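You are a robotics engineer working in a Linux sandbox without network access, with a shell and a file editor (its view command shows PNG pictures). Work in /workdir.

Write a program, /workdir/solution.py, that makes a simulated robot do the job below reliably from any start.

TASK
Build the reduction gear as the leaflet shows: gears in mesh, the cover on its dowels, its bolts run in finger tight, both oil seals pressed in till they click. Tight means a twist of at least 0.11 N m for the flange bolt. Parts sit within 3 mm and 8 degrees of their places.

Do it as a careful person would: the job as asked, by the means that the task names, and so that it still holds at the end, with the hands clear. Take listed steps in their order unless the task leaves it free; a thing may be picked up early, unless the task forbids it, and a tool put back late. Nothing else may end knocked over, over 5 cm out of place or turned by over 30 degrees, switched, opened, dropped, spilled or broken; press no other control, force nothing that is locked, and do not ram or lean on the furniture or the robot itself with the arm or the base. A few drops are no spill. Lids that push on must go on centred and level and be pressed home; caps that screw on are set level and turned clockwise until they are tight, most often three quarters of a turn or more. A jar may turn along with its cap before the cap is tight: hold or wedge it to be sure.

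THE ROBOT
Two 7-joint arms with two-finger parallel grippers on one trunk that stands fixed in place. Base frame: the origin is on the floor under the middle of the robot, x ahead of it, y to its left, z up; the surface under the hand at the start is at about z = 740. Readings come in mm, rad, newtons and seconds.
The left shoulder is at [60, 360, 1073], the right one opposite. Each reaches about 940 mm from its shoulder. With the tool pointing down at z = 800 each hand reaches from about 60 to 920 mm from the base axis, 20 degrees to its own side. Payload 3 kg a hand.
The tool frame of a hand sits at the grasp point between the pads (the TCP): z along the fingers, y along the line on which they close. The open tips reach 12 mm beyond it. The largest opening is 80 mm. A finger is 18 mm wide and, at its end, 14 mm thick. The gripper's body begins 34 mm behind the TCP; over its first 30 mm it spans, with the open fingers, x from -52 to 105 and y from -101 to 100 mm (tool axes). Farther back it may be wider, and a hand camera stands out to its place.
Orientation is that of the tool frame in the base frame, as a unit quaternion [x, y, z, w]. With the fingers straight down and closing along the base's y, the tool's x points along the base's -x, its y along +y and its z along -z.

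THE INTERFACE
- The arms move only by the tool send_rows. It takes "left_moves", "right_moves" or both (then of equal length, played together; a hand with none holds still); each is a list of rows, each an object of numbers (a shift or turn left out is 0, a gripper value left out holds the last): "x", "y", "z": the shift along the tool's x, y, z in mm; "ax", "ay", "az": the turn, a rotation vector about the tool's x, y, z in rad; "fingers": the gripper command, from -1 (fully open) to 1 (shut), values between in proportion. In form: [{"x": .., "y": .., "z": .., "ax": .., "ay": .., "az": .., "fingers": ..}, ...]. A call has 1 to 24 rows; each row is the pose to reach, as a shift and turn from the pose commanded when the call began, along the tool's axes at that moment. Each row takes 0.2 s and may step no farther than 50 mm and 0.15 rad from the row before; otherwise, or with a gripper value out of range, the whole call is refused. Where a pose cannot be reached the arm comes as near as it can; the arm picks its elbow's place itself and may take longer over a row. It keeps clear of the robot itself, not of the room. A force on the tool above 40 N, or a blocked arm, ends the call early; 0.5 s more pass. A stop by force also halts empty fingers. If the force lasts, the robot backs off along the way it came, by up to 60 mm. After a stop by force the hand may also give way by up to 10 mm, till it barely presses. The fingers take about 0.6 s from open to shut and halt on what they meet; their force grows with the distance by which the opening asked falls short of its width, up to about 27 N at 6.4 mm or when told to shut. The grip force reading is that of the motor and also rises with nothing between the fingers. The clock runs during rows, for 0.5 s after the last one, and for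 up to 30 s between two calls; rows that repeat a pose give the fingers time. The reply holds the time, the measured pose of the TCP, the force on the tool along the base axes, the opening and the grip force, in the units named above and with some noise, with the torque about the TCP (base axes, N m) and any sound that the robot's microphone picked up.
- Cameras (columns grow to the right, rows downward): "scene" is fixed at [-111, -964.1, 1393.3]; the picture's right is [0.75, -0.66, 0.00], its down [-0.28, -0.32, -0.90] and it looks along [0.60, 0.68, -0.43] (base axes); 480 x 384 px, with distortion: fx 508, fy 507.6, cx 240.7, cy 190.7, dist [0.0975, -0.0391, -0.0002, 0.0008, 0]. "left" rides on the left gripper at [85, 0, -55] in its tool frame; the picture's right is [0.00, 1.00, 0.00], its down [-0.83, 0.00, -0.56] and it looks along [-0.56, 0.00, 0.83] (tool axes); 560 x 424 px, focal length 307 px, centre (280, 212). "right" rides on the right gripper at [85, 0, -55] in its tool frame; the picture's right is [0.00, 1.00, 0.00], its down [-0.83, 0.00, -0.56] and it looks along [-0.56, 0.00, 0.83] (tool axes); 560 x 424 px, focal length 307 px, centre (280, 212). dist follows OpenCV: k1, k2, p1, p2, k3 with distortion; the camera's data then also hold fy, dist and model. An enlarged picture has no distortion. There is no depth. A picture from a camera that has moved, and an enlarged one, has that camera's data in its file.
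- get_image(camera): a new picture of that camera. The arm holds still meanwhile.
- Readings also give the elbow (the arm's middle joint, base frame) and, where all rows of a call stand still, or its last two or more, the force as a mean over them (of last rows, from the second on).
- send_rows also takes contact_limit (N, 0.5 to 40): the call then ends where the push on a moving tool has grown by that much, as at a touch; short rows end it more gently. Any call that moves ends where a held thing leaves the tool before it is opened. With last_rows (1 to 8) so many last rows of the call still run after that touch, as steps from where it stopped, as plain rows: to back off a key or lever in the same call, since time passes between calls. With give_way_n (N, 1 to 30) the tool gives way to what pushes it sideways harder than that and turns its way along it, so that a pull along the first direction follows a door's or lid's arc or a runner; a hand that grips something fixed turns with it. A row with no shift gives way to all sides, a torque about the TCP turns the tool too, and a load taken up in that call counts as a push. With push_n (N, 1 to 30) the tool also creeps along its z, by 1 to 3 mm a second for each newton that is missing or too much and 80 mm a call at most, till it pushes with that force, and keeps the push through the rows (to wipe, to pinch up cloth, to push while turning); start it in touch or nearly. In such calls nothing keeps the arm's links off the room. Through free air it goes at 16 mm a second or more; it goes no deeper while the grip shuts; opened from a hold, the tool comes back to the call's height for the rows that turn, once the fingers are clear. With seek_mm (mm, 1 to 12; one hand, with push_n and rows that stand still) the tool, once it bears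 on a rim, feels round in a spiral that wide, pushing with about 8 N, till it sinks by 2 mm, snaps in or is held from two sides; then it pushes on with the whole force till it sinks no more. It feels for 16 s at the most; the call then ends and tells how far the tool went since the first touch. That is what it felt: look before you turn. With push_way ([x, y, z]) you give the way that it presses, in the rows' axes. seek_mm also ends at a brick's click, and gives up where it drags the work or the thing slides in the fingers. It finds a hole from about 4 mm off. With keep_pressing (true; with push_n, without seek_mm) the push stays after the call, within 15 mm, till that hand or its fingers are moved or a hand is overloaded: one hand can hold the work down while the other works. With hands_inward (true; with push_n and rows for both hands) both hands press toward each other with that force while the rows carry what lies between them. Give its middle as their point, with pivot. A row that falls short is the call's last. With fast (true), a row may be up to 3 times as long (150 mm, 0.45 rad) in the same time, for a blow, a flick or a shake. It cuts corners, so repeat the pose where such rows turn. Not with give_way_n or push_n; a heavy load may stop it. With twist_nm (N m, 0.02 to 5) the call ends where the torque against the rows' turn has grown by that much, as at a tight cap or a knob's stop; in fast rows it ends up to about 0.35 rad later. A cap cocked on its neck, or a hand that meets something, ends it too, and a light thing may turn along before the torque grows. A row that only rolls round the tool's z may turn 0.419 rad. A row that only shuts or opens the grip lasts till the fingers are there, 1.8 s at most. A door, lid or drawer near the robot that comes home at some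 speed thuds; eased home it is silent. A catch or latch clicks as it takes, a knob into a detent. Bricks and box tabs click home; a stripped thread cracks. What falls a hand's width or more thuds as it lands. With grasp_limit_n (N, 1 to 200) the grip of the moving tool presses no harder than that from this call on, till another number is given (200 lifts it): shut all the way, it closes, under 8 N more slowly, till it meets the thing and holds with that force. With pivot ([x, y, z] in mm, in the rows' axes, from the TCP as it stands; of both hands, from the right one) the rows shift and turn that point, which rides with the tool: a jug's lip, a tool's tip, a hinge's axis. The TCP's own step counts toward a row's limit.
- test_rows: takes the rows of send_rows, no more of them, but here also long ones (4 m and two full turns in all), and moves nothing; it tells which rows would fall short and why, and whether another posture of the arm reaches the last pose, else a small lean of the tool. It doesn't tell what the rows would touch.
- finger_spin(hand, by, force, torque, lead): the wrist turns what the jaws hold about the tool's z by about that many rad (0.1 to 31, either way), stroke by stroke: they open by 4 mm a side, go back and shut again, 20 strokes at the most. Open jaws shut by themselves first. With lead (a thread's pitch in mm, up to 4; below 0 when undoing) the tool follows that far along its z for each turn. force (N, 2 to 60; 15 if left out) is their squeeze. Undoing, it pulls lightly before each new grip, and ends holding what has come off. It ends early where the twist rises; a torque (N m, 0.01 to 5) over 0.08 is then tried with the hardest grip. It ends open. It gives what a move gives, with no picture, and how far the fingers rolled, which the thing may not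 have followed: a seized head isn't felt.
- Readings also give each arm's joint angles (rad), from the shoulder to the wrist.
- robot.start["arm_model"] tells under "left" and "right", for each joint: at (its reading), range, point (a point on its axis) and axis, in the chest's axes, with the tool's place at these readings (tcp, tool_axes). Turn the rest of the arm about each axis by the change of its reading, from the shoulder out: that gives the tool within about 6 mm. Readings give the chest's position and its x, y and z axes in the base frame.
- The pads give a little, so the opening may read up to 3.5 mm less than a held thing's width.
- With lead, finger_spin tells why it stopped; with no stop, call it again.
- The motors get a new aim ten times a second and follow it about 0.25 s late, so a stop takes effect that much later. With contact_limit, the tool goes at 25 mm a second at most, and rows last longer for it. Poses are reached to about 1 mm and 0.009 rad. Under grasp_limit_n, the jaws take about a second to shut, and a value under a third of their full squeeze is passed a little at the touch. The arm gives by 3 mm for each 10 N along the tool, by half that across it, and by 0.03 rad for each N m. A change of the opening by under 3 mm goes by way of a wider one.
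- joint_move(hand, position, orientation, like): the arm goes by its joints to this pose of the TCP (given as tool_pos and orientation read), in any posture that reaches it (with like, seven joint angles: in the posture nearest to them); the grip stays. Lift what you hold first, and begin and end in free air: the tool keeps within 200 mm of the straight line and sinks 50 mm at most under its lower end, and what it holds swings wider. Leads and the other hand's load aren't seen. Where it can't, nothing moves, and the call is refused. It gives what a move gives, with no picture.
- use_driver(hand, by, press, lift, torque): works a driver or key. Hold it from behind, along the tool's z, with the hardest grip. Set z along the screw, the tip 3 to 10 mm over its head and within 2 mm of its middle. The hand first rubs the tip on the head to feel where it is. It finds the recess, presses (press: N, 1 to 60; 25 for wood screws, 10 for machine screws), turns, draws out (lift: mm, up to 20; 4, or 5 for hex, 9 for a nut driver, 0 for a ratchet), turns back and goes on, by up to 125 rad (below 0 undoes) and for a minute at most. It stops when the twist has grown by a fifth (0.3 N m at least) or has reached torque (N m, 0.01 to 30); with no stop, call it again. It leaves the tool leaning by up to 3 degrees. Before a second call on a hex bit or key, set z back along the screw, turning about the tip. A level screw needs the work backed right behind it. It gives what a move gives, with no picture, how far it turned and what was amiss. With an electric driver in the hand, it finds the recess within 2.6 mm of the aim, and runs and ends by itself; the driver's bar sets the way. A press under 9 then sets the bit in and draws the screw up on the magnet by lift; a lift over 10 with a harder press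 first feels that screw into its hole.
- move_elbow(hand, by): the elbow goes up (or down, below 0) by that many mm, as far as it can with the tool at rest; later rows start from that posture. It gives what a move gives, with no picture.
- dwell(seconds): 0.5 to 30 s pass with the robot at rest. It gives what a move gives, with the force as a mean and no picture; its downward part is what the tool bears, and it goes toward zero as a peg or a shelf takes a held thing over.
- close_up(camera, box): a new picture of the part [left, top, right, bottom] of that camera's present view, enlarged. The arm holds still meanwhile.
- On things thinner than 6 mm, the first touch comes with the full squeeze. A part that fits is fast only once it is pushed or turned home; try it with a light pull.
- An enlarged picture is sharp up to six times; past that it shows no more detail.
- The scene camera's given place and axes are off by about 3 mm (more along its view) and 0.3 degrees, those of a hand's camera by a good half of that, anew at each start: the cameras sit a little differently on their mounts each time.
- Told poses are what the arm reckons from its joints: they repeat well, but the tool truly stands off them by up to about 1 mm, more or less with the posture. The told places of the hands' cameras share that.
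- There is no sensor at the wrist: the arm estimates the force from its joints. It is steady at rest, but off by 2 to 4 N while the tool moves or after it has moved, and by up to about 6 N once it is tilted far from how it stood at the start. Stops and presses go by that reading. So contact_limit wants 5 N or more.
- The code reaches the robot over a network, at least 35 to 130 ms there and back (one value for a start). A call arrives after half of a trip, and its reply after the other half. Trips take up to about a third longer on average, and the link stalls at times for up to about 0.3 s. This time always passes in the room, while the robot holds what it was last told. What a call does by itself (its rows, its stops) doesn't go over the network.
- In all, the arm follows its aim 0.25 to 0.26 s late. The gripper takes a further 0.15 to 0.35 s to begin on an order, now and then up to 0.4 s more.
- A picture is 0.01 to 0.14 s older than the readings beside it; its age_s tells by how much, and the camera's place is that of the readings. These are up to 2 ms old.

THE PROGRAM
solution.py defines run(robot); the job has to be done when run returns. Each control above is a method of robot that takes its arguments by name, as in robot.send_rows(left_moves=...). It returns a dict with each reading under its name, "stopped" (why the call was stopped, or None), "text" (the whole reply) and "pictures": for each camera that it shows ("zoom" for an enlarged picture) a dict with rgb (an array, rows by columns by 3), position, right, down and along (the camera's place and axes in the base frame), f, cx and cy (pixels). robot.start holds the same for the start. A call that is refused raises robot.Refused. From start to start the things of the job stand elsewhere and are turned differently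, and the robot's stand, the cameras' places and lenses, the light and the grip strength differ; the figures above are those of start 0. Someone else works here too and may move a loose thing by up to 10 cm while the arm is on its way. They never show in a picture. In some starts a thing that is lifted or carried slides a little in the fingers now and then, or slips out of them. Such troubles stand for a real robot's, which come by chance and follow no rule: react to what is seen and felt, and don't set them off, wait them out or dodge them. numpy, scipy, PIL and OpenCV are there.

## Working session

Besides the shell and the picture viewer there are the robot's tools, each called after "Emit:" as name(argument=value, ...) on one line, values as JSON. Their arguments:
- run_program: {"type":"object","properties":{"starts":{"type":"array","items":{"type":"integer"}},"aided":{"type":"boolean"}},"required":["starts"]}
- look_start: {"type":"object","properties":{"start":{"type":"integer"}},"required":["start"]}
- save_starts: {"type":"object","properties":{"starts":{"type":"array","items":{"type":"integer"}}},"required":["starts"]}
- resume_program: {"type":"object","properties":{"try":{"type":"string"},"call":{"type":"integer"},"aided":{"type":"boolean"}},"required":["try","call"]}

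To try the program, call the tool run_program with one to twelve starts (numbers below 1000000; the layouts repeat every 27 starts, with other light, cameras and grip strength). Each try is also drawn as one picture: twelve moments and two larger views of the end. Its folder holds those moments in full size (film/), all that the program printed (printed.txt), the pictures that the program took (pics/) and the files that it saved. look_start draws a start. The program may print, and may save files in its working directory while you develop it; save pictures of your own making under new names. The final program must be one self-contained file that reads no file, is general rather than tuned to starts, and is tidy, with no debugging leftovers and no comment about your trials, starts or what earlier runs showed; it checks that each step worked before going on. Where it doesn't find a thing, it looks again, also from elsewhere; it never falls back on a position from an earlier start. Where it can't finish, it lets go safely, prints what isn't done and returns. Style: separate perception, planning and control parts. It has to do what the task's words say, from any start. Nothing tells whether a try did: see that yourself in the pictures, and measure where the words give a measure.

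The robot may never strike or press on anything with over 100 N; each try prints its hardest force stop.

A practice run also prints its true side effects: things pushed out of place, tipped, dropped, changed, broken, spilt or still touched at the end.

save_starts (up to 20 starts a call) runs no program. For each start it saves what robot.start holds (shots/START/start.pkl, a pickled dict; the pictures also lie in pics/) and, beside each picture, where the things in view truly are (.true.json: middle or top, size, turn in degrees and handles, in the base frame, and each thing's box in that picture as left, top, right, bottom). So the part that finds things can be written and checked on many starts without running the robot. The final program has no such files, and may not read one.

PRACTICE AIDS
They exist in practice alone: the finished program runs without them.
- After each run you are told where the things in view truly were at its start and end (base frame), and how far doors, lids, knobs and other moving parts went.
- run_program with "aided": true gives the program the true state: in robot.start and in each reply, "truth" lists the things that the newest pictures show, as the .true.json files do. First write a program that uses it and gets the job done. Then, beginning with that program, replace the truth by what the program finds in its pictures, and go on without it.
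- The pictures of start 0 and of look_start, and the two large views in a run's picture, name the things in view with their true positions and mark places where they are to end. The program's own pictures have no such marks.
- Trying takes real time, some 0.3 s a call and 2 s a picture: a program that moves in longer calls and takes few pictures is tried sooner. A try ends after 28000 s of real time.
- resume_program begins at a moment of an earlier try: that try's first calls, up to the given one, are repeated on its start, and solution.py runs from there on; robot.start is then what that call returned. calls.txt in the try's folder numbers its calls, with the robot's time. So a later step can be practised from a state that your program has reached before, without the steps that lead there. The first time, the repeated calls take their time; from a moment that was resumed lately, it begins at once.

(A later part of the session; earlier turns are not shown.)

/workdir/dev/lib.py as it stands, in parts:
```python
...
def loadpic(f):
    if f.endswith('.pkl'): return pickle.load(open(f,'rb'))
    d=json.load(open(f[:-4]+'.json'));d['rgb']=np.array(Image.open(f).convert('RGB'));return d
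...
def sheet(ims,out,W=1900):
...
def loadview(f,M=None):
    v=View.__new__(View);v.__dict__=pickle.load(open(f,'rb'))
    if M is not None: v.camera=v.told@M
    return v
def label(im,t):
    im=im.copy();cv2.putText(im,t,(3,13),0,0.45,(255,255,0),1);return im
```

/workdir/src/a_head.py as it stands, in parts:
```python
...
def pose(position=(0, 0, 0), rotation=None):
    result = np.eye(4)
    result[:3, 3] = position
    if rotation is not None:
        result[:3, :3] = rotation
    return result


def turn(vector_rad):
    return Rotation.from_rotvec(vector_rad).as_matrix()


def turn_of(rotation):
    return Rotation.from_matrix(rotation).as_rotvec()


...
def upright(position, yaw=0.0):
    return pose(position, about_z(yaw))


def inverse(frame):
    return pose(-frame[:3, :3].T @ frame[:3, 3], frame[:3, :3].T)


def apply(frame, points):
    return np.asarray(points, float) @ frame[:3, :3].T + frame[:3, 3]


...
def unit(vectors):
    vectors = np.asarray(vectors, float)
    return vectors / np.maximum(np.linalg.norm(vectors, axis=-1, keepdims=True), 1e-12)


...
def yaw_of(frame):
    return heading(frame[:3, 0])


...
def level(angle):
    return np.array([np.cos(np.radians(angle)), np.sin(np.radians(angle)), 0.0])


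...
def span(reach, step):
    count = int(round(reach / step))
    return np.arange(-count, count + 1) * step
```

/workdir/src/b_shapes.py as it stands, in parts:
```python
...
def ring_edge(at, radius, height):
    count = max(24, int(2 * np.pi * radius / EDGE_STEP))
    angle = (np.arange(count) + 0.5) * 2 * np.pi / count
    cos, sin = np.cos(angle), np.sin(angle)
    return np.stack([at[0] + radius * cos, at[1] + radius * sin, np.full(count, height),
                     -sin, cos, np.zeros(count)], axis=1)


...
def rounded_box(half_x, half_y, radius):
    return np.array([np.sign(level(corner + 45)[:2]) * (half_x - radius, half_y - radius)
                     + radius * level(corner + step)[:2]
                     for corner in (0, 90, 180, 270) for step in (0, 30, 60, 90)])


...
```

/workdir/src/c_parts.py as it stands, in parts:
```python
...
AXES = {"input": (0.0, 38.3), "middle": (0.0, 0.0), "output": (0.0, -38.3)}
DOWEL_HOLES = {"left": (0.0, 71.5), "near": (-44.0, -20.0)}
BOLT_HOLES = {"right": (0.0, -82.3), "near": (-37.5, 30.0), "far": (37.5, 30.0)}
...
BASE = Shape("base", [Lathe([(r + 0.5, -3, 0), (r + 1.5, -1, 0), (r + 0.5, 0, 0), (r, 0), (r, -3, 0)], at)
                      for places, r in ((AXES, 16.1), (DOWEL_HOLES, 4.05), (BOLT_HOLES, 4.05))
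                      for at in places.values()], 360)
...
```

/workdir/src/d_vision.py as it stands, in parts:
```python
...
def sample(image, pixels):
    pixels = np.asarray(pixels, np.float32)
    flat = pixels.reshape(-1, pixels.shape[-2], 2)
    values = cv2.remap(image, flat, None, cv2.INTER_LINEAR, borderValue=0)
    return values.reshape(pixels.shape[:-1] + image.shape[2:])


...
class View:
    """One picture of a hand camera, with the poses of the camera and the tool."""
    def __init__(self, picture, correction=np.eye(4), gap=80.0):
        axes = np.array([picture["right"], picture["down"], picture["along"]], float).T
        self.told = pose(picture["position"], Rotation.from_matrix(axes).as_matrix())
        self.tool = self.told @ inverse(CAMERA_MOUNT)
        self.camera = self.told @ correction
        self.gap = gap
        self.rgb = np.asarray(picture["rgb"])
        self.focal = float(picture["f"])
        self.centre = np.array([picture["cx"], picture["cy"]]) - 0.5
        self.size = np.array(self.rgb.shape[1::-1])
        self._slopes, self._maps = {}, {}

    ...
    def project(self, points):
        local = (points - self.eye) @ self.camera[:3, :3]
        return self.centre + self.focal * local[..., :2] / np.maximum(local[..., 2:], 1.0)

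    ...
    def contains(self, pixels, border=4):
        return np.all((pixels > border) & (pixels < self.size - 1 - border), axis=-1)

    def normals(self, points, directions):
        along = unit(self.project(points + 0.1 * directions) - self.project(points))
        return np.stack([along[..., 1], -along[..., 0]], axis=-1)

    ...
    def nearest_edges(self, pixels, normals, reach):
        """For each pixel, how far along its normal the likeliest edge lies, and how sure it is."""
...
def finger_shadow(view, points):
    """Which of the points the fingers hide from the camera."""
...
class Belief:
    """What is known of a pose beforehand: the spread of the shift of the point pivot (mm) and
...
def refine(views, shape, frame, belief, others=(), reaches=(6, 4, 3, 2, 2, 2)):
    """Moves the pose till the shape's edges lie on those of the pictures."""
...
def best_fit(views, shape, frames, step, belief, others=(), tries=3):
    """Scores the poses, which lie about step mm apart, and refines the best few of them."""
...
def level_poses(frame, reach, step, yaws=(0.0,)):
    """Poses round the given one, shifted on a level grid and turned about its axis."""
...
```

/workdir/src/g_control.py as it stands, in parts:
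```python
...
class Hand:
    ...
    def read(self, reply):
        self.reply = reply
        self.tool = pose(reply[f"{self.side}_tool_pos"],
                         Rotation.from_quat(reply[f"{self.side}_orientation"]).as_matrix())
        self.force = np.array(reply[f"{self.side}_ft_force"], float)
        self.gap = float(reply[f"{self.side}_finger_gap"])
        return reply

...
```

Emit:
run_program(starts=[0,3,4,5,6,7])

```text
start 0: the program ran to its end; ended at 52 s after 36 calls; force stops 0; side effects: none; picture: runs/010_start0/film.png
truly, at the start (base frame, mm): shaft bearing middle [620.0, 62.0, 745.0], turned -61.0 degrees; shaft bearing middle [682.0, 181.0, 745.0], turned -107.0 degrees; shaft bearing middle [765.0, 180.0, 745.0], turned -81.0 degrees; shaft bearing middle [700.0, 246.0, 745.0], turned -123.0 degrees; shaft bearing middle [587.0, 311.0, 745.0], turned -123.0 degrees; shaft bearing middle [625.0, 213.0, 745.0], turned -109.0 degrees; long pinion shaft middle [826.0, 296.0, 788.0], turned -86.0 degrees; short pinion shaft middle [835.0, 173.0, 771.0], turned -86.0 degrees; output shaft middle [830.0, 235.0, 788.0], turned -86.0 degrees; large gear middle [680.0, 426.0, 747.0], turned -55.0 degrees; large gear middle [858.0, 432.0, 747.0], turned -112.0 degrees; spacer sleeve middle [868.0, -373.0, 747.0], turned -71.0 degrees; gear cover middle [828.0, -247.0, 776.0], turned -88.0 degrees; dowel pin middle [683.0, -183.0, 758.0], turned -85.0 degrees; dowel pin middle [687.0, -226.0, 758.0], turned -85.0 degrees; flange bolt middle [729.0, -294.0, 779.0], turned -119.0 degrees
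truly, at the end (base frame, mm): shaft bearing middle [620.0, 62.0, 745.0], turned -61.0 degrees; shaft bearing middle [682.0, 181.0, 745.0], turned -107.0 degrees; shaft bearing middle [765.0, 180.0, 745.0], turned -81.0 degrees; shaft bearing middle [700.0, 246.0, 745.0], turned -123.0 degrees; shaft bearing middle [587.0, 311.0, 745.0], turned -123.0 degrees; shaft bearing middle [625.0, 213.0, 745.0], turned -109.0 degrees; long pinion shaft middle [826.0, 296.0, 788.0], turned -86.0 degrees; short pinion shaft middle [835.0, 173.0, 771.0], turned -86.0 degrees; output shaft middle [830.0, 235.0, 788.0], turned -86.0 degrees; large gear middle [680.0, 426.0, 747.0], turned -55.0 degrees; large gear middle [858.0, 432.0, 747.0], turned -112.0 degrees; spacer sleeve middle [868.0, -373.0, 747.0], turned -71.0 degrees; gear cover middle [828.0, -247.0, 776.0], turned -88.0 degrees; dowel pin middle [683.0, -183.0, 758.0], turned -85.0 degrees; dowel pin middle [687.0, -226.0, 758.0], turned -85.0 degrees; flange bolt middle [729.0, -294.0, 779.0], turned -119.0 degrees

start 3: the program ran to its end; ended at 52 s after 36 calls; force stops 0; side effects: none; picture: runs/010_start3/film.png
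truly, at the start (base frame, mm): shaft bearing middle [630.0, 64.0, 745.0], turned -88.0 degrees; shaft bearing middle [672.0, 134.0, 745.0], turned -118.0 degrees; shaft bearing middle [658.0, 253.0, 745.0], turned -88.0 degrees; shaft bearing middle [636.0, 200.0, 745.0], turned -79.0 degrees; shaft bearing middle [592.0, 275.0, 745.0], turned -82.0 degrees; shaft bearing middle [704.0, 324.0, 745.0], turned -117.0 degrees; long pinion shaft middle [813.0, 286.0, 788.0], turned -92.0 degrees; short pinion shaft middle [809.0, 162.0, 771.0], turned -92.0 degrees; output shaft middle [811.0, 224.0, 788.0], turned -92.0 degrees; large gear middle [629.0, 426.0, 747.0], turned -92.0 degrees; large gear middle [838.0, 421.0, 747.0], turned -69.0 degrees; spacer sleeve middle [855.0, -424.0, 747.0], turned -91.0 degrees; gear cover middle [865.0, -270.0, 776.0], turned -93.0 degrees; dowel pin middle [620.0, -170.0, 758.0], turned -93.0 degrees; dowel pin middle [618.0, -214.0, 758.0], turned -93.0 degrees; flange bolt middle [739.0, -335.0, 779.0], turned -90.0 degrees
truly, at the end (base frame, mm): shaft bearing middle [630.0, 64.0, 745.0], turned -88.0 degrees; shaft bearing middle [672.0, 134.0, 745.0], turned -118.0 degrees; shaft bearing middle [658.0, 253.0, 745.0], turned -88.0 degrees; shaft bearing middle [636.0, 200.0, 745.0], turned -79.0 degrees; shaft bearing middle [592.0, 275.0, 745.0], turned -82.0 degrees; shaft bearing middle [704.0, 324.0, 745.0], turned -117.0 degrees; long pinion shaft middle [813.0, 286.0, 788.0], turned -92.0 degrees; short pinion shaft middle [809.0, 162.0, 771.0], turned -92.0 degrees; output shaft middle [811.0, 224.0, 788.0], turned -92.0 degrees; large gear middle [629.0, 426.0, 747.0], turned -92.0 degrees; large gear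 middle [838.0, 421.0, 747.0], turned -69.0 degrees; spacer sleeve middle [855.0, -424.0, 747.0], turned -91.0 degrees; gear cover middle [865.0, -270.0, 776.0], turned -93.0 degrees; dowel pin middle [620.0, -170.0, 758.0], turned -93.0 degrees; dowel pin middle [618.0, -214.0, 758.0], turned -93.0 degrees; flange bolt middle [739.0, -335.0, 779.0], turned -90.0 degrees

start 4: the program ran to its end; ended at 51 s after 36 calls; force stops 0; side effects: none; picture: runs/010_start4/film.png
truly, at the start (base frame, mm): shaft bearing middle [632.0, 142.0, 745.0], turned -120.0 degrees; shaft bearing middle [615.0, 84.0, 745.0], turned -101.0 degrees; shaft bearing middle [640.0, 212.0, 745.0], turned -111.0 degrees; shaft bearing middle [707.0, 175.0, 745.0], turned -115.0 degrees; shaft bearing middle [618.0, 301.0, 745.0], turned -75.0 degrees; shaft bearing middle [699.0, 235.0, 745.0], turned -71.0 degrees; long pinion shaft middle [796.0, 303.0, 788.0], turned -73.0 degrees; short pinion shaft middle [832.0, 185.0, 771.0], turned -73.0 degrees; output shaft middle [814.0, 244.0, 788.0], turned -73.0 degrees; large gear middle [669.0, 371.0, 747.0], turned -73.0 degrees; large gear middle [875.0, 444.0, 747.0], turned -82.0 degrees; spacer sleeve middle [873.0, -370.0, 747.0], turned -101.0 degrees; gear cover middle [844.0, -243.0, 776.0], turned -104.0 degrees; dowel pin middle [579.0, -129.0, 758.0], turned -76.0 degrees; dowel pin middle [589.0, -172.0, 758.0], turned -76.0 degrees; flange bolt middle [703.0, -266.0, 779.0], turned -96.0 degrees
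truly, at the end (base frame, mm): shaft bearing middle [632.0, 142.0, 745.0], turned -120.0 degrees; shaft bearing middle [615.0, 84.0, 745.0], turned -101.0 degrees; shaft bearing middle [640.0, 212.0, 745.0], turned -111.0 degrees; shaft bearing middle [707.0, 175.0, 745.0], turned -115.0 degrees; shaft bearing middle [618.0, 301.0, 745.0], turned -75.0 degrees; shaft bearing middle [699.0, 235.0, 745.0], turned -71.0 degrees; long pinion shaft middle [796.0, 303.0, 788.0], turned -73.0 degrees; short pinion shaft middle [832.0, 185.0, 771.0], turned -73.0 degrees; output shaft middle [814.0, 244.0, 788.0], turned -73.0 degrees; large gear middle [669.0, 371.0, 747.0], turned -73.0 degrees; large gear middle [875.0, 444.0, 747.0], turned -82.0 degrees; gear cover middle [844.0, -243.0, 776.0], turned -104.0 degrees; dowel pin middle [579.0, -129.0, 758.0], turned -76.0 degrees; dowel pin middle [589.0, -172.0, 758.0], turned -76.0 degrees; flange bolt middle [703.0, -266.0, 779.0], turned -96.0 degrees; flange bolt middle [698.0, -314.0, 779.0], turned -96.0 degrees

start 5: the program ran to its end; ended at 50 s after 36 calls; force stops 0; side effects: none; picture: runs/010_start5/film.png
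truly, at the start (base frame, mm): shaft bearing middle [666.0, 92.0, 745.0], turned -97.0 degrees; shaft bearing middle [697.0, 162.0, 745.0], turned -88.0 degrees; shaft bearing middle [582.0, 94.0, 745.0], turned -86.0 degrees; shaft bearing middle [644.0, 172.0, 745.0], turned -71.0 degrees; shaft bearing middle [586.0, 312.0, 745.0], turned -104.0 degrees; shaft bearing middle [685.0, 234.0, 745.0], turned -54.0 degrees; long pinion shaft middle [817.0, 317.0, 788.0], turned -98.0 degrees; short pinion shaft middle [799.0, 195.0, 771.0], turned -98.0 degrees; output shaft middle [808.0, 256.0, 788.0], turned -98.0 degrees; large gear middle [613.0, 405.0, 747.0], turned -101.0 degrees; large gear middle [904.0, 415.0, 747.0], turned -79.0 degrees; spacer sleeve middle [825.0, -401.0, 747.0], turned -109.0 degrees; gear cover middle [865.0, -247.0, 776.0], turned -98.0 degrees; dowel pin middle [626.0, -134.0, 758.0], turned -117.0 degrees; dowel pin middle [606.0, -173.0, 758.0], turned -117.0 degrees; flange bolt middle [676.0, -296.0, 779.0], turned -74.0 degrees
truly, at the end (base frame, mm): shaft bearing middle [666.0, 92.0, 745.0], turned -97.0 degrees; shaft bearing middle [697.0, 162.0, 745.0], turned -88.0 degrees; shaft bearing middle [582.0, 94.0, 745.0], turned -86.0 degrees; shaft bearing middle [644.0, 172.0, 745.0], turned -71.0 degrees; shaft bearing middle [586.0, 312.0, 745.0], turned -104.0 degrees; shaft bearing middle [685.0, 234.0, 745.0], turned -54.0 degrees; long pinion shaft middle [817.0, 317.0, 788.0], turned -98.0 degrees; short pinion shaft middle [799.0, 195.0, 771.0], turned -98.0 degrees; output shaft middle [808.0, 256.0, 788.0], turned -98.0 degrees; large gear middle [613.0, 405.0, 747.0], turned -101.0 degrees; large gear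 middle [904.0, 415.0, 747.0], turned -79.0 degrees; spacer sleeve middle [825.0, -401.0, 747.0], turned -109.0 degrees; gear cover middle [865.0, -247.0, 776.0], turned -98.0 degrees; dowel pin middle [626.0, -134.0, 758.0], turned -117.0 degrees; dowel pin middle [606.0, -173.0, 758.0], turned -117.0 degrees; flange bolt middle [676.0, -296.0, 779.0], turned -74.0 degrees

start 6: the program ran to its end; ended at 52 s after 36 calls; force stops 0; side effects: none; picture: runs/010_start6/film.png
truly, at the start (base frame, mm): shaft bearing middle [609.0, 153.0, 745.0], turned -97.0 degrees; shaft bearing middle [630.0, 95.0, 745.0], turned -109.0 degrees; shaft bearing middle [707.0, 153.0, 745.0], turned -85.0 degrees; shaft bearing middle [691.0, 225.0, 745.0], turned -115.0 degrees; shaft bearing middle [569.0, 217.0, 745.0], turned -92.0 degrees; shaft bearing middle [725.0, 299.0, 745.0], turned -90.0 degrees; long pinion shaft middle [807.0, 315.0, 788.0], turned -72.0 degrees; short pinion shaft middle [845.0, 197.0, 771.0], turned -72.0 degrees; output shaft middle [826.0, 256.0, 788.0], turned -72.0 degrees; large gear middle [625.0, 389.0, 747.0], turned -127.0 degrees; large gear middle [832.0, 442.0, 747.0], turned -112.0 degrees; spacer sleeve middle [874.0, -410.0, 747.0], turned -104.0 degrees; gear cover middle [842.0, -264.0, 776.0], turned -82.0 degrees; dowel pin middle [681.0, -181.0, 758.0], turned -62.0 degrees; dowel pin middle [701.0, -220.0, 758.0], turned -62.0 degrees; flange bolt middle [735.0, -315.0, 779.0], turned -100.0 degrees
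truly, at the end (base frame, mm): shaft bearing middle [609.0, 153.0, 745.0], turned -97.0 degrees; shaft bearing middle [630.0, 95.0, 745.0], turned -109.0 degrees; shaft bearing middle [707.0, 153.0, 745.0], turned -85.0 degrees; shaft bearing middle [691.0, 225.0, 745.0], turned -115.0 degrees; shaft bearing middle [569.0, 217.0, 745.0], turned -92.0 degrees; shaft bearing middle [725.0, 299.0, 745.0], turned -90.0 degrees; long pinion shaft middle [807.0, 315.0, 788.0], turned -72.0 degrees; short pinion shaft middle [845.0, 197.0, 771.0], turned -72.0 degrees; output shaft middle [826.0, 256.0, 788.0], turned -72.0 degrees; large gear middle [625.0, 389.0, 747.0], turned -127.0 degrees; large gear middle [832.0, 442.0, 747.0], turned -112.0 degrees; spacer sleeve middle [874.0, -410.0, 747.0], turned -104.0 degrees; gear cover middle [842.0, -264.0, 776.0], turned -82.0 degrees; dowel pin middle [681.0, -181.0, 758.0], turned -62.0 degrees; dowel pin middle [701.0, -220.0, 758.0], turned -62.0 degrees; flange bolt middle [735.0, -315.0, 779.0], turned -100.0 degrees

start 7: the program ran to its end; ended at 49 s after 36 calls; force stops 0; side effects: none; picture: runs/010_start7/film.png
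truly, at the start (base frame, mm): shaft bearing middle [582.0, 28.0, 745.0], turned -121.0 degrees; shaft bearing middle [666.0, 120.0, 745.0], turned -123.0 degrees; shaft bearing middle [671.0, 186.0, 745.0], turned -119.0 degrees; shaft bearing middle [604.0, 120.0, 745.0], turned -128.0 degrees; shaft bearing middle [673.0, 342.0, 745.0], turned -100.0 degrees; shaft bearing middle [603.0, 293.0, 745.0], turned -59.0 degrees; long pinion shaft middle [883.0, 289.0, 788.0], turned -118.0 degrees; short pinion shaft middle [824.0, 180.0, 771.0], turned -118.0 degrees; output shaft middle [853.0, 235.0, 788.0], turned -118.0 degrees; large gear middle [688.0, 437.0, 747.0], turned -82.0 degrees; large gear middle [845.0, 421.0, 747.0], turned -111.0 degrees; spacer sleeve middle [691.0, -304.0, 747.0], turned -83.0 degrees; gear cover middle [888.0, -251.0, 776.0], turned -95.0 degrees; dowel pin middle [694.0, -157.0, 758.0], turned -100.0 degrees; dowel pin middle [686.0, -200.0, 758.0], turned -100.0 degrees; flange bolt middle [782.0, -241.0, 779.0], turned -101.0 degrees
truly, at the end (base frame, mm): shaft bearing middle [582.0, 28.0, 745.0], turned -121.0 degrees; shaft bearing middle [666.0, 120.0, 745.0], turned -123.0 degrees; shaft bearing middle [671.0, 186.0, 745.0], turned -119.0 degrees; shaft bearing middle [604.0, 120.0, 745.0], turned -128.0 degrees; shaft bearing middle [673.0, 342.0, 745.0], turned -100.0 degrees; shaft bearing middle [603.0, 293.0, 745.0], turned -59.0 degrees; long pinion shaft middle [883.0, 289.0, 788.0], turned -118.0 degrees; short pinion shaft middle [824.0, 180.0, 771.0], turned -118.0 degrees; output shaft middle [853.0, 235.0, 788.0], turned -118.0 degrees; large gear middle [688.0, 437.0, 747.0], turned -82.0 degrees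; large gear middle [845.0, 421.0, 747.0], turned -111.0 degrees; spacer sleeve middle [691.0, -304.0, 747.0], turned -83.0 degrees; gear cover middle [888.0, -251.0, 776.0], turned -95.0 degrees; dowel pin middle [686.0, -200.0, 758.0], turned -100.0 degrees; flange bolt middle [782.0, -241.0, 779.0], turned -101.0 degrees; flange bolt middle [773.0, -288.0, 779.0], turned -101.0 degrees
```

```bash
cd /workdir/dev; python - <<'E'
from lib import *
ims=[]
for st in (0,7):
  for h in ('left','right'):
    for k in range(4):
        v=loadview(f'../runs/010_start{st}/{h}_s{k}.pkl');ims.append(label(cv2.resize(v.rgb,None,fx=.85,fy=.85,interpolation=cv2.INTER_AREA),f'{st}{h}{k}'))
sheet(ims,'a.png',1910)
E
```

```text
(no output)
```

View /workdir/dev/a.png

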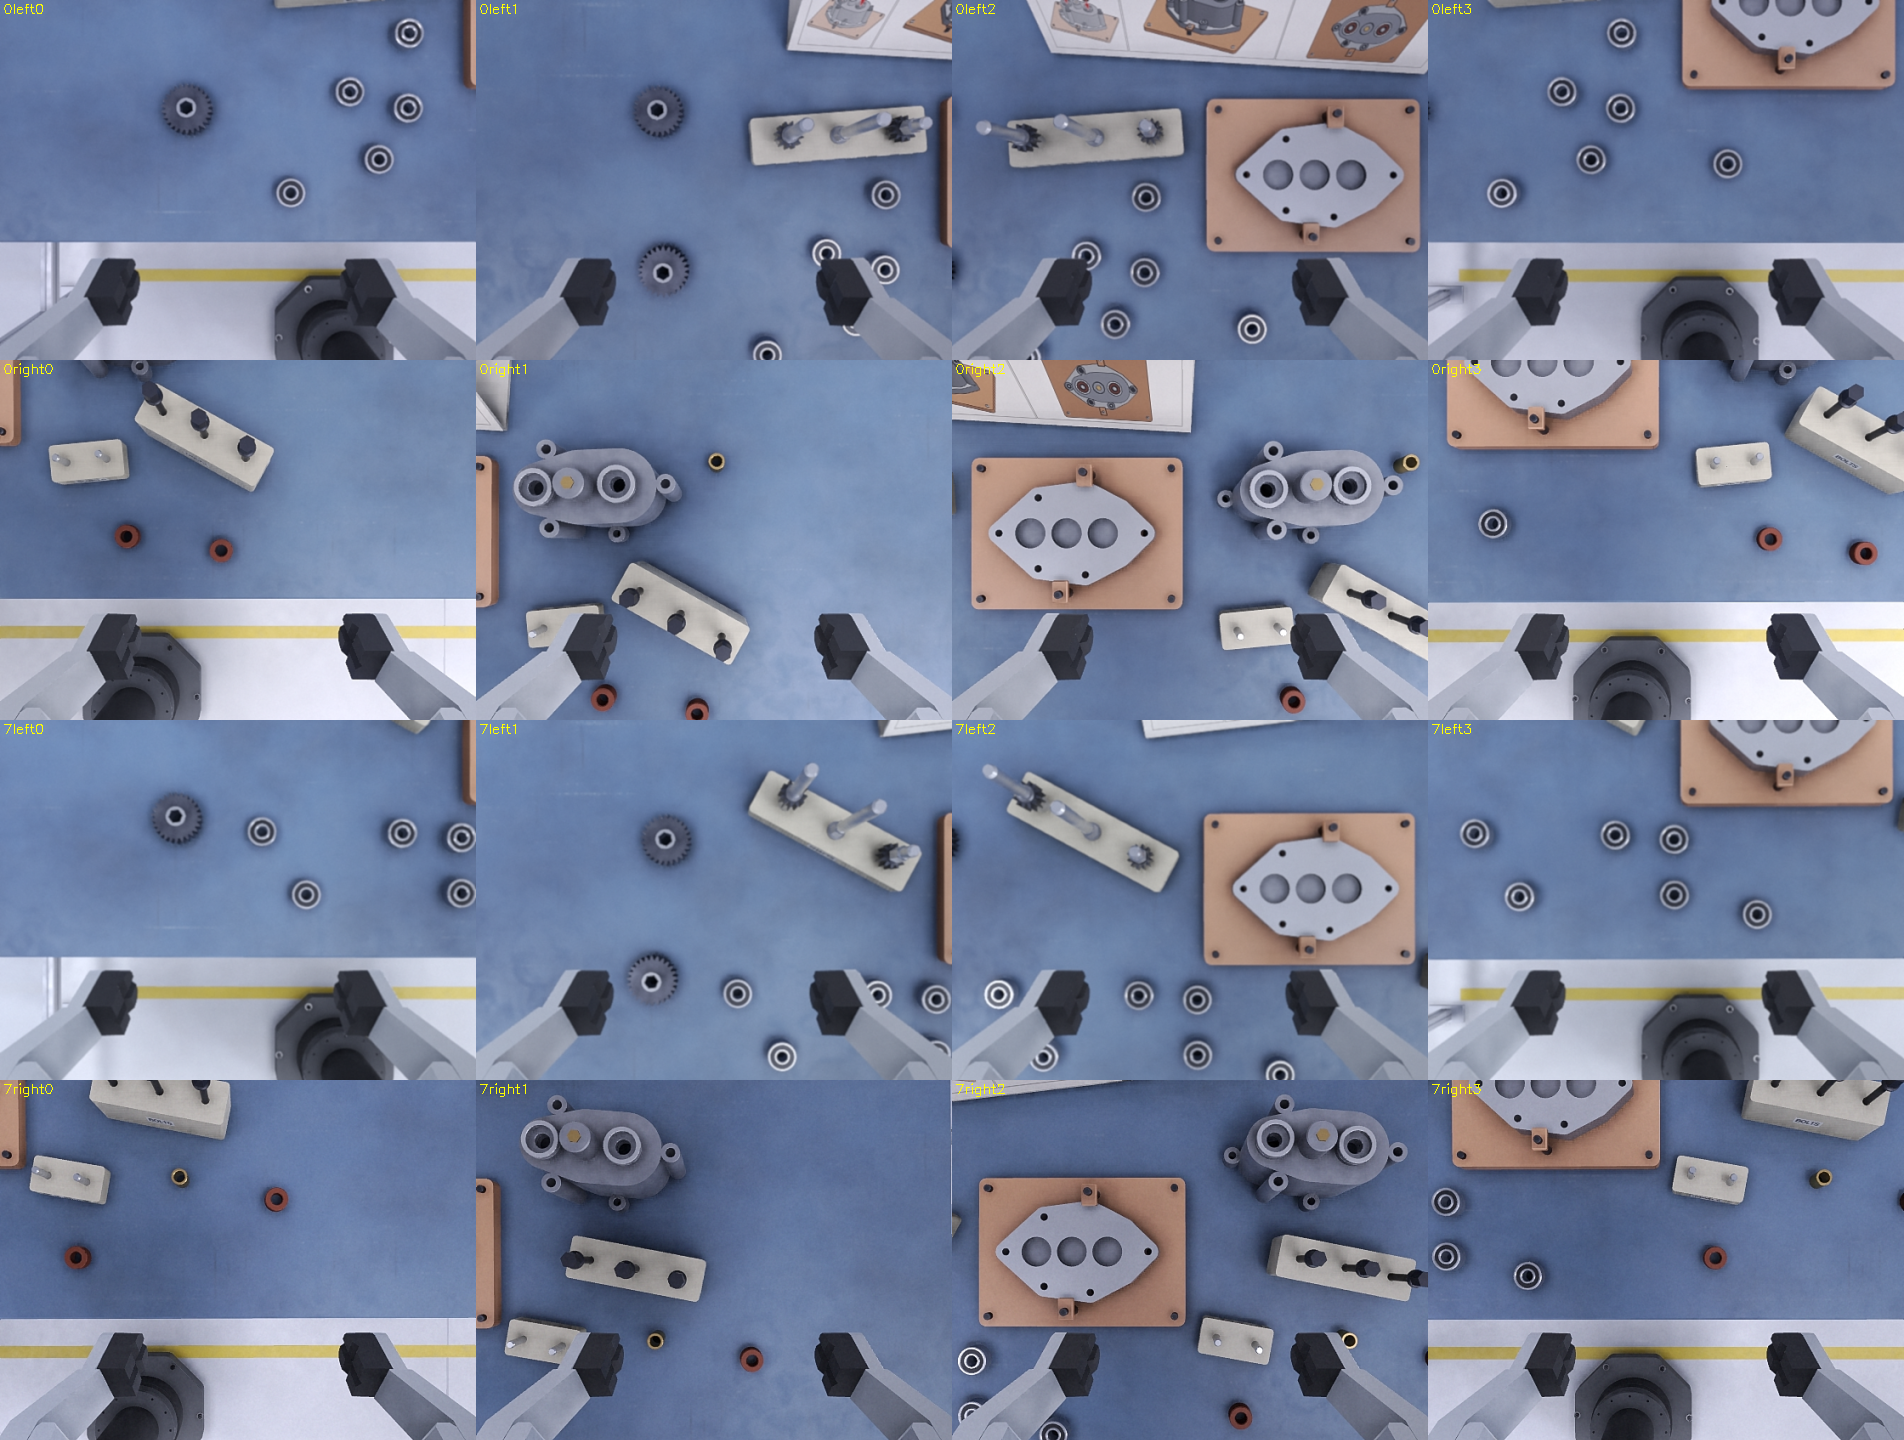

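```bash
cd /workdir/dev; cat >> lib.py <<'E'
def truth(st): return json.load(open(f'/workdir/shots/{st}/pics/000_scene.true.json'))['things']
E
python - <<'E'
from lib import *
ims=[]
def feats(v):
    c=np.log(cv2.GaussianBlur(v.rgb.astype(np.float32),(0,0),.7)+8);t=np.median(c[:280].reshape(-1,3),0);c=c-t
    return np.exp(t),np.stack([c.mean(2),c[...,0]-c[...,2],c[...,1]-(c[...,0]+c[...,2])/2],-1)
for st in (0,3,4,5,6,7):
  for h,k in (('left',1),('left',2),('right',0),('right',1)):
    v=loadview(f'../runs/010_start{st}/{h}_s{k}.pkl');t,f=feats(v)
    if k==1: print(st,h,t)
    if st in (3,5,7):
        ims+=[np.hstack([np.clip(128+f[:300,:,i]*s+o,0,255) for i,s,o in ((0,120,0),(1,200,-80),(2,600,0))]).astype(np.uint8)[...,None].repeat(3,2)]
sheet([cv2.resize(i,None,fx=.56,fy=.56,interpolation=cv2.INTER_AREA) for i in ims],'a.png')
for st in (0,3,4,5,6,7):
  out={}
  for h in ('left','right'):
    for k in range(4):
      v=loadview(f'../runs/010_start{st}/{h}_s{k}.pkl');t,f=feats(v)
      for T in truth(st)+[dict(name='copper',centre=[730,70,750]),dict(name='base',centre=[815,0,764])]:
        spec={'large gear':(17,752),'gear cover':(9,812),'spacer sleeve':(7.5,755),'dowel pin':(13,752),'copper':(5,750),'base':(4,764)}.get(T['name'])
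        if not spec: continue
        P=ring_edge(T['centre'],*spec)[:,:3];u=v.project(P)
        if v.contains(u).all() and u[:,1].max()<290: out.setdefault(T['name'],[]).append(np.median(sample(f,u),0))
  print(st,*[f'{k[-6:]} {np.min(a,0)}..{np.max(a,0)}' for k,a in out.items()],sep='\n   ' if st in(0,5,7) else ' ') if st in (0,5,7) else 0
E
```

```text
0 left [104.04 123.55 162.27]
0 right [126.09 146.33 176.43]
3 left [ 85.02  96.23 119.67]
3 right [131.37 150.53 179.86]
4 left [104.26 118.43 143.12]
4 right [112.05 128.17 157.17]
5 left [ 97.95 117.28 153.11]
5 right [105.5  117.25 144.9 ]
6 left [ 85.95 106.16 141.25]
6 right [102.22 118.05 148.03]
7 left [114.54 138.27 177.1 ]
7 right [ 98.36 116.13 150.38]
0
   e gear [-0.39  0.14 -0.05]..[-0.37  0.15 -0.04]
   copper [ 0.19  0.5  -0.02]..[0.22 0.74 0.02]
   base [ 0.26  0.12 -0.01]..[0.32 0.2  0.03]
   el pin [0.23 0.4  0.03]..[0.42 0.43 0.03]
   sleeve [-0.13  0.49  0.05]..[-0.01  0.62  0.06]
    cover [-0.01  0.18 -0.03]..[ 0.15  0.19 -0.01]
5
   e gear [-0.42  0.13 -0.05]..[-0.4   0.16 -0.04]
   copper [ 0.17  0.62 -0.02]..[0.28 0.72 0.  ]
   base [ 0.27  0.25 -0.01]..[0.41 0.26 0.  ]
   el pin [0.21 0.4  0.03]..[0.38 0.42 0.04]
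   sleeve [0.07 0.67 0.09]..[0.07 0.67 0.09]
    cover [ 0.08  0.23 -0.01]..[ 0.14  0.25 -0.  ]
7
   e gear [-0.43  0.15 -0.05]..[-0.4   0.16 -0.04]
   copper [ 0.13  0.69 -0.02]..[0.31 0.76 0.  ]
   base [ 0.32  0.27 -0.01]..[ 0.36  0.27 -0.  ]
   sleeve [-0.36  0.57  0.03]..[0.08 0.66 0.09]
   el pin [0.32 0.41 0.04]..[0.42 0.47 0.05]
    cover [ 0.07  0.24 -0.02]..[ 0.1   0.25 -0.01]
```

View /workdir/dev/a.png

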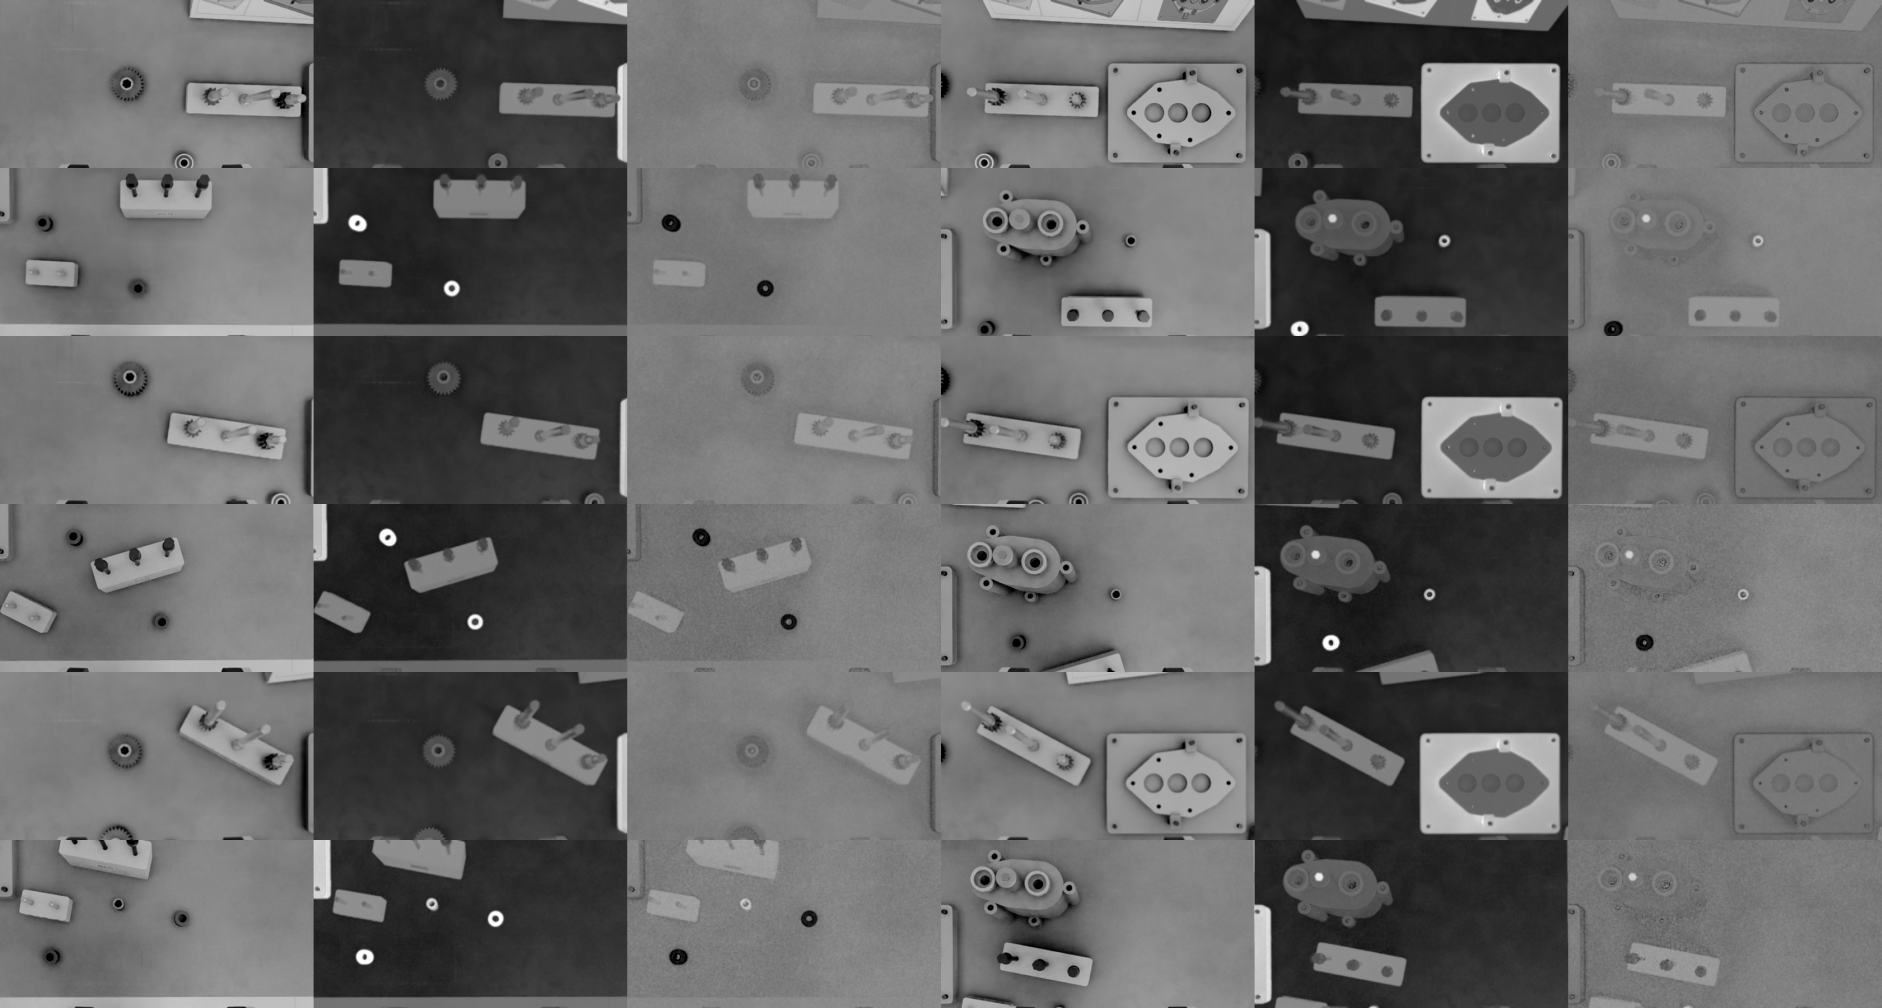

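```bash
cd /workdir; python - <<'E'
import re
p='src/d_vision.py';s=open(p).read()
s+='''

def box_points(shape, frame, margin=0.0):
    """Points round the shape at that pose, to frame a picture of it."""
    low, high = shape.low - margin, shape.high + margin
    if shape.period < 360:
        return apply(frame, np.vstack([ring_edge((0, 0), high[0], z)[::4, :3] for z in (low[2], high[2])]))
    return apply(frame, [(x, y, z) for x in (low[0], high[0]) for y in (low[1], high[1]) for z in (low[2], high[2])])


def calibrate(views, base):
    """Finds how the camera truly sits on its mount from views of the base, whose pose is known
    roughly. Returns the camera's correction and the base's pose, or None."""
    marks = np.array([(*at, 0.0) for places in (AXES, DOWEL_HOLES, BOLT_HOLES) for at in places.values()])
    seen = []
    for view in views:
        fit = best_fit([view], BASE, level_poses(base, 9, 1, span(3, 1)), 1, Belief(base, (9, 9, 4), (0.7, 0.7, 4)))
        if fit.score > 0.45:
            seen.append((view, unit(apply(inverse(view.camera) @ fit.frame, marks))))
    if len(seen) < 3:
        return None

    def unpack(x):
        return pose(x[:3], turn(np.radians(x[3:6]))), base @ upright(x[6:9], x[9])

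    def misfit(x):
        correction, place = unpack(x)
        errors = [x[:6] / (2, 2, 2, 0.3, 0.3, 0.3)]
        for view, rays in seen:
            local = apply(inverse(view.told @ correction) @ place, marks)
            errors.append((local - rays * np.linalg.norm(local, axis=1, keepdims=True)).ravel() / 0.2)
        return np.concatenate(errors)

    return unpack(least_squares(misfit, np.zeros(10), loss="soft_l1").x)
'''
s=s.replace('''        self.camera = self.told @ correction
        self.gap = gap''','''        self.camera = self.told @ correction
        self.gap = gap''')
open(p,'w').write(s)
E
cd dev; cat > t_cal.py <<'E'
from lib import *
import time
cal={}
for d in sorted(glob.glob('../runs/01[01]_start*')):
  st=int(d.split('start')[1])
  for h in ('left','right'):
    vs=[loadview(f'{d}/{h}_c{k}.pkl') for k in range(4)];t=time.time()
    c,b=calibrate(vs,upright((792,-2,764),1));cal[st,h]=(c,b,d)
    r=[]
    for v in vs:
        v.camera=v.told@c;f=refine([v],BASE,b,Belief(b,(3,3,.05),(.02,.02,1)));r.append(np.r_[f.frame[:2,3]-b[:2,3],f.score])
    print(st,h,c[:3,3],turn_of(c[:3,:3])*1000,b[:3,3],round(yaw_of(b),2),np.abs(np.array(r)[:,:2]).max().round(2),np.array(r)[:,2],round(time.time()-t,1))
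pickle.dump(cal,open('cal.pkl','wb'))
E
python t_cal.py
```

```text
0 left [-0.99 -1.18  0.27] [ 2.22  0.96 -1.16] [789.49   0.18 764.32] 0.04 0.05 [0.94 0.95 0.93 0.94] 1.0
0 right [-1.49  0.66 -1.56] [ 3.26  4.78 -1.77] [788.68   1.02 765.37] 0.19 0.05 [0.97 0.98 0.97 0.97] 0.9
3 left [ 0.39  0.96 -2.66] [ 1.53  2.11 -1.31] [789.4   -0.7  763.82] 0.03 0.2 [0.98 0.98 0.97 0.98] 0.6
3 right [-1.04 -0.59  0.28] [-0.24 -2.14  0.53] [791.1    0.49 762.83] -0.2 0.03 [0.97 0.97 0.96 0.96] 0.6
4 left [ 1.72 -0.32  0.53] [-0.9  -2.27  2.4 ] [790.73  -0.42 763.99] -0.01 0.06 [0.96 0.97 0.97 0.97] 0.6
4 right [1.27 0.43 0.07] [ 1.28 -2.91  2.91] [789.19   0.27 765.17] 0.03 0.07 [0.96 0.95 0.95 0.95] 0.6
5 left [-1.71  1.34  0.58] [-3.24  7.08 -9.21] [789.54  -0.15 764.71] 0.45 0.1 [0.95 0.95 0.94 0.94] 0.6
5 right [ 0.84  1.16 -0.66] [ 4.67 -0.75  0.63] [790.85  -0.73 761.96] -0.13 0.09 [0.98 0.98 0.98 0.98] 0.6
6 left [-0.6  -0.05  0.07] [ 0.84  3.12 -0.74] [789.14  -0.95 763.99] 0.15 0.04 [0.94 0.95 0.94 0.94] 0.6
6 right [ 1.02 -0.81 -2.41] [ 0.56  1.37 -0.2 ] [789.35  -0.13 763.72] 0.03 0.1 [0.94 0.95 0.94 0.94] 0.6
7 left [ 2.43  1.43 -0.73] [ 3.39 -6.29  2.86] [791.06   0.42 763.43] 0.06 0.21 [0.9  0.93 0.91 0.91] 0.6
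7 right [-1.97 -0.87 -2.53] [ 1.01 -3.25  0.69] [789.75   1.49 762.51] 0.14 0.03 [0.98 0.98 0.98 0.98] 0.6
```

```bash
cd /workdir; python - <<'E'
p='src/d_vision.py';s=open(p).read()
s=s.replace("errors = [x[:6] / (2, 2, 2, 0.3, 0.3, 0.3)]","errors = [x[:6] / (1.5, 1.5, 1.5, 0.25, 0.25, 0.25), [(place[2, 3] - TABLE - BASE_HEIGHT) / 0.5]]")
s=s.replace(".ravel() / 0.2)",".ravel() / 0.45)")
open(p,'w').write(s)
p='src/c_parts.py';s=open(p).read()
s="TABLE = 740.0\nBASE_HEIGHT = 24.0\n\n"+s
open(p,'w').write(s)
E
cd dev; python t_cal.py | cut -c1-110; cat > m_rack.py <<'E'
from lib import *
cal=pickle.load(open('cal.pkl','rb'))
def views(st,h): 
    c,b,d=cal[st,h];return [loadview(f'{d}/{h}_s{k}.pkl',c) for k in range(4)]
if __name__=='__main__':
  for name,h,hx,hy,z in (('shaft','left',26,88,14),('dowel','right',21,39,12),('bolt','right',21,68,40),('plate','left',85,115,10)):
    for st in (0,3,5,7):
        T=truth(st);vs=views(st,h)
        if name=='shaft': t=[t for t in T if t['name']=='output shaft'][0];c=t['centre'];yaw=t['yaw']+90
        elif name=='dowel': t=[t for t in T if t['name']=='dowel pin'];c=np.mean([a['centre'] for a in t],0);yaw=t[0]['yaw']+90
        elif name=='bolt': t=[t for t in T if t['name']=='flange bolt'][0];yaw=t['yaw']+90;c=np.array(t['centre'])-48*level(yaw+90)
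        else: c=cal[st,h][1][:3,3];yaw=0
        F=upright((c[0],c[1],740),yaw);x=np.array([0,0,0,hx,hy,z],float)
        def pts(x):
            o=rounded_box(x[3],x[4],4);E=np.vstack([np.hstack([(1-s)*np.r_[o[a],x[5]]+s*np.r_[o[b],x[5]],unit(np.r_[o[b]-o[a],0])]) for a,b in ((3,4),(7,8),(11,12),(15,0)) for s in np.linspace(.02,.98,40)])
            G=F@upright((x[0],x[1],0),x[2]);return apply(G,E[:,:3]),E[:,3:]@G[:3,:3].T
        for reach in (8,5,3,2,2):
            P,D=pts(x);obs=[]
            for v in vs:
                u=v.project(P);n=v.normals(P,D);o,s=v.nearest_edges(u,n,reach);s=s*(v.contains(u)&~finger_shadow(v,P));obs.append((u+o[:,None]*n,n,s))
            x=least_squares(lambda x:np.concatenate([((v.project(pts(x)[0])-u)*n).sum(1)*s for v,(u,n,s) in zip(vs,obs)]),x,loss='cauchy',f_scale=reach/5).x
        print(name,st,x)
E
python m_rack.py
```

```text
0 left [-0.86 -1.17  0.45] [ 2.55  0.5  -0.09] [789.51   0.14 764.1 ] -0.02 0.05 [0.94 0.95 0.93 0.94] 1.0
0 right [-1.18  0.64 -0.36] [ 4.47  2.41 -0.11] [788.71   1.3  764.14] 0.08 0.13 [0.97 0.98 0.97 0.97] 0.9
3 left [ 0.45  0.81 -2.7 ] [ 0.71  1.7  -0.15] [789.4   -0.66 763.92] -0.04 0.19 [0.98 0.98 0.97 0.98] 0.9
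3 right [-1.06 -0.64 -0.6 ] [-1.56 -1.35  0.12] [791.05   0.29 763.79] -0.17 0.07 [0.97 0.97 0.96 0.96] 0.9
4 left [ 1.5  -0.22  0.49] [-0.55 -1.19  0.23] [790.72  -0.43 764.01] 0.13 0.08 [0.96 0.97 0.97 0.97] 0.9
4 right [1.04 0.43 0.88] [ 2.36 -2.39  0.33] [789.24   0.43 764.29] 0.18 0.1 [0.96 0.95 0.95 0.95] 0.9
5 left [-1.3   1.42  1.06] [-2.06  5.43 -0.81] [789.59  -0.25 764.15] -0.04 0.19 [0.95 0.94 0.94 0.94] 0.9
5 right [ 0.76  0.61 -2.21] [0.27 0.84 0.08] [790.78  -1.1  763.69] -0.07 0.17 [0.98 0.98 0.98 0.98] 0.9
6 left [-0.42 -0.1   0.02] [0.6  2.21 0.03] [789.14  -0.93 764.03] 0.1 0.06 [0.94 0.95 0.94 0.94] 0.9
6 right [ 1.   -0.8  -2.48] [ 0.46  1.49 -0.04] [789.34  -0.15 763.85] 0.02 0.11 [0.94 0.95 0.94 0.94] 0.9
7 left [ 2.04  1.1  -1.11] [ 1.24 -4.78  0.21] [791.     0.51 763.89] 0.22 0.22 [0.91 0.93 0.92 0.91] 0.9
7 right [-1.99 -0.99 -3.58] [-0.89 -2.3   0.13] [789.69   1.23 763.69] 0.18 0.08 [0.98 0.98 0.98 0.98] 0.9
shaft 0 [-0.33 -0.06  0.33 25.7  95.74 14.18]
shaft 3 [-0.33  0.2   0.16 25.21 95.74 14.47]
shaft 5 [-0.63  1.98  0.01 25.53 92.59 12.85]
shaft 7 [ 0.53 -6.02 -0.31 25.34 87.03 15.74]
dowel 0 [-0.39  1.15  0.47 20.39 40.32 12.81]
dowel 3 [ 0.98  1.33 -0.2  20.31 40.35 12.2 ]
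dowel 5 [ 0.56 -0.71 -0.17 20.16 40.15 12.71]
dowel 7 [ 0.2   1.49  0.14 20.14 40.15 12.61]
bolt 0 [-1.1   0.51  0.13 22.22 70.08 34.21]
bolt 3 [ 0.98  0.04 -0.55 22.39 70.35 33.56]
bolt 5 [ 0.42 -1.32  0.17 22.12 70.12 33.73]
bolt 7 [-0.17  0.94 -0.2  22.22 70.21 33.64]
plate 0 [  0.08  -1.98   0.01  84.33 114.58  10.74]
plate 3 [ -0.19  -4.56  -0.02  83.99 117.05  10.59]
plate 5 [ -1.35   3.51   0.11  84.37 109.05  12.85]
plate 7 [  0.55  -4.8    0.11  84.46 117.48  10.16]
```

```bash
cd /workdir/dev; sed -i 's/vs=\[loadview(f.{d}\/{h}_c{k}.pkl.) for k in range(4)\]/vs=[loadview(f"{d}\/{h}_{k}.pkl") for k in ("c0","c1","c2","c3","s2")]/' t_cal.py; python t_cal.py | cut -c1-110; python - <<'E'
from lib import *
for st in (0,1,2):
  for h in ('left','right'):
    vs=[View(loadpic(f'../runs/008_start{st}/{h}_{k:02d}.pkl')) for k in range(11)]
    c,b=calibrate(vs,upright((792,-2,764),1));print(st,h,c[:3,3],turn_of(c[:3,:3])*1000,b[:3,3],round(yaw_of(b),2))
E
```

```text
0 left [-0.74 -1.23  0.48] [ 2.24 -0.15  0.84] [789.51   0.14 764.12] -0.08 0.11 [0.94 0.95 0.93 0.94 0.91] 1.
0 right [-1.    0.63 -0.42] [ 4.42  1.56 -0.82] [788.71   1.31 764.13] 0.11 0.14 [0.97 0.98 0.97 0.97 0.95] 1.
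3 left [ 0.31  0.86 -2.75] [ 0.97  2.4  -0.9 ] [789.4   -0.67 763.89] 0.01 0.19 [0.98 0.98 0.98 0.98 0.96] 1.4
3 right [-1.28 -0.73 -0.62] [-2.15 -0.19 -3.99] [791.06   0.28 763.88] 0.07 0.1 [0.97 0.97 0.96 0.96 0.94] 1.4
4 left [ 2.18 -0.43  0.66] [-1.7  -4.76  3.91] [790.72  -0.41 764.15] -0.12 0.42 [0.97 0.98 0.97 0.96 0.93] 1.
4 right [0.58 0.45 1.03] [ 2.48 -0.06  2.81] [789.23   0.43 764.26] 0.05 0.26 [0.96 0.96 0.95 0.95 0.93] 1.4
5 left [-0.99  1.46  1.14] [-1.83  3.9  -3.95] [789.59  -0.25 764.12] 0.13 0.28 [0.95 0.95 0.95 0.95 0.92] 1.4
5 right [ 0.97  0.61 -2.3 ] [ 0.28 -0.22 -0.9 ] [790.78  -1.09 763.69] -0.03 0.17 [0.98 0.98 0.98 0.98 0.97] 1
6 left [-0.39 -0.09  0.03] [ 0.6   2.06 -0.48] [789.14  -0.94 764.01] 0.12 0.09 [0.94 0.95 0.94 0.94 0.91] 1.2
6 right [ 1.11 -0.71 -2.44] [0.95 0.94 2.8 ] [789.33  -0.12 763.74] -0.14 0.1 [0.94 0.95 0.94 0.94 0.92] 1.5
7 left [ 2.23  1.   -1.09] [ 0.62 -5.82  3.32] [791.     0.5  763.95] 0.04 0.23 [0.91 0.93 0.92 0.91 0.88] 1.4
7 right [-1.98 -1.01 -3.61] [-0.98 -2.32 -0.58] [789.69   1.23 763.71] 0.22 0.09 [0.98 0.98 0.98 0.98 0.97] 1.
0 left [-0.62 -1.38  0.72] [ 1.43 -0.51 -0.74] [789.49   0.13 764.08] -0.0
0 right [-0.4  -0.42  0.01] [-0.27 -1.37 -0.01] [788.74   1.42 763.76] 0.03
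1 left [-0.59  0.18  0.84] [-2.    1.41 -2.51] [790.36   0.14 764.9 ] -0.07
1 right [-1.02 -0.27 -1.29] [-6.13  0.45 -0.93] [789.96  -0.32 763.2 ] 0.22
2 left [1.23 0.18 0.31] [ 1.62  3.14 -0.19] [789.82  -0.15 764.03] 0.15
2 right [ 0.81 -0.33  2.07] [-0.47  0.37  0.7 ] [790.     0.4  763.28] -0.08
```

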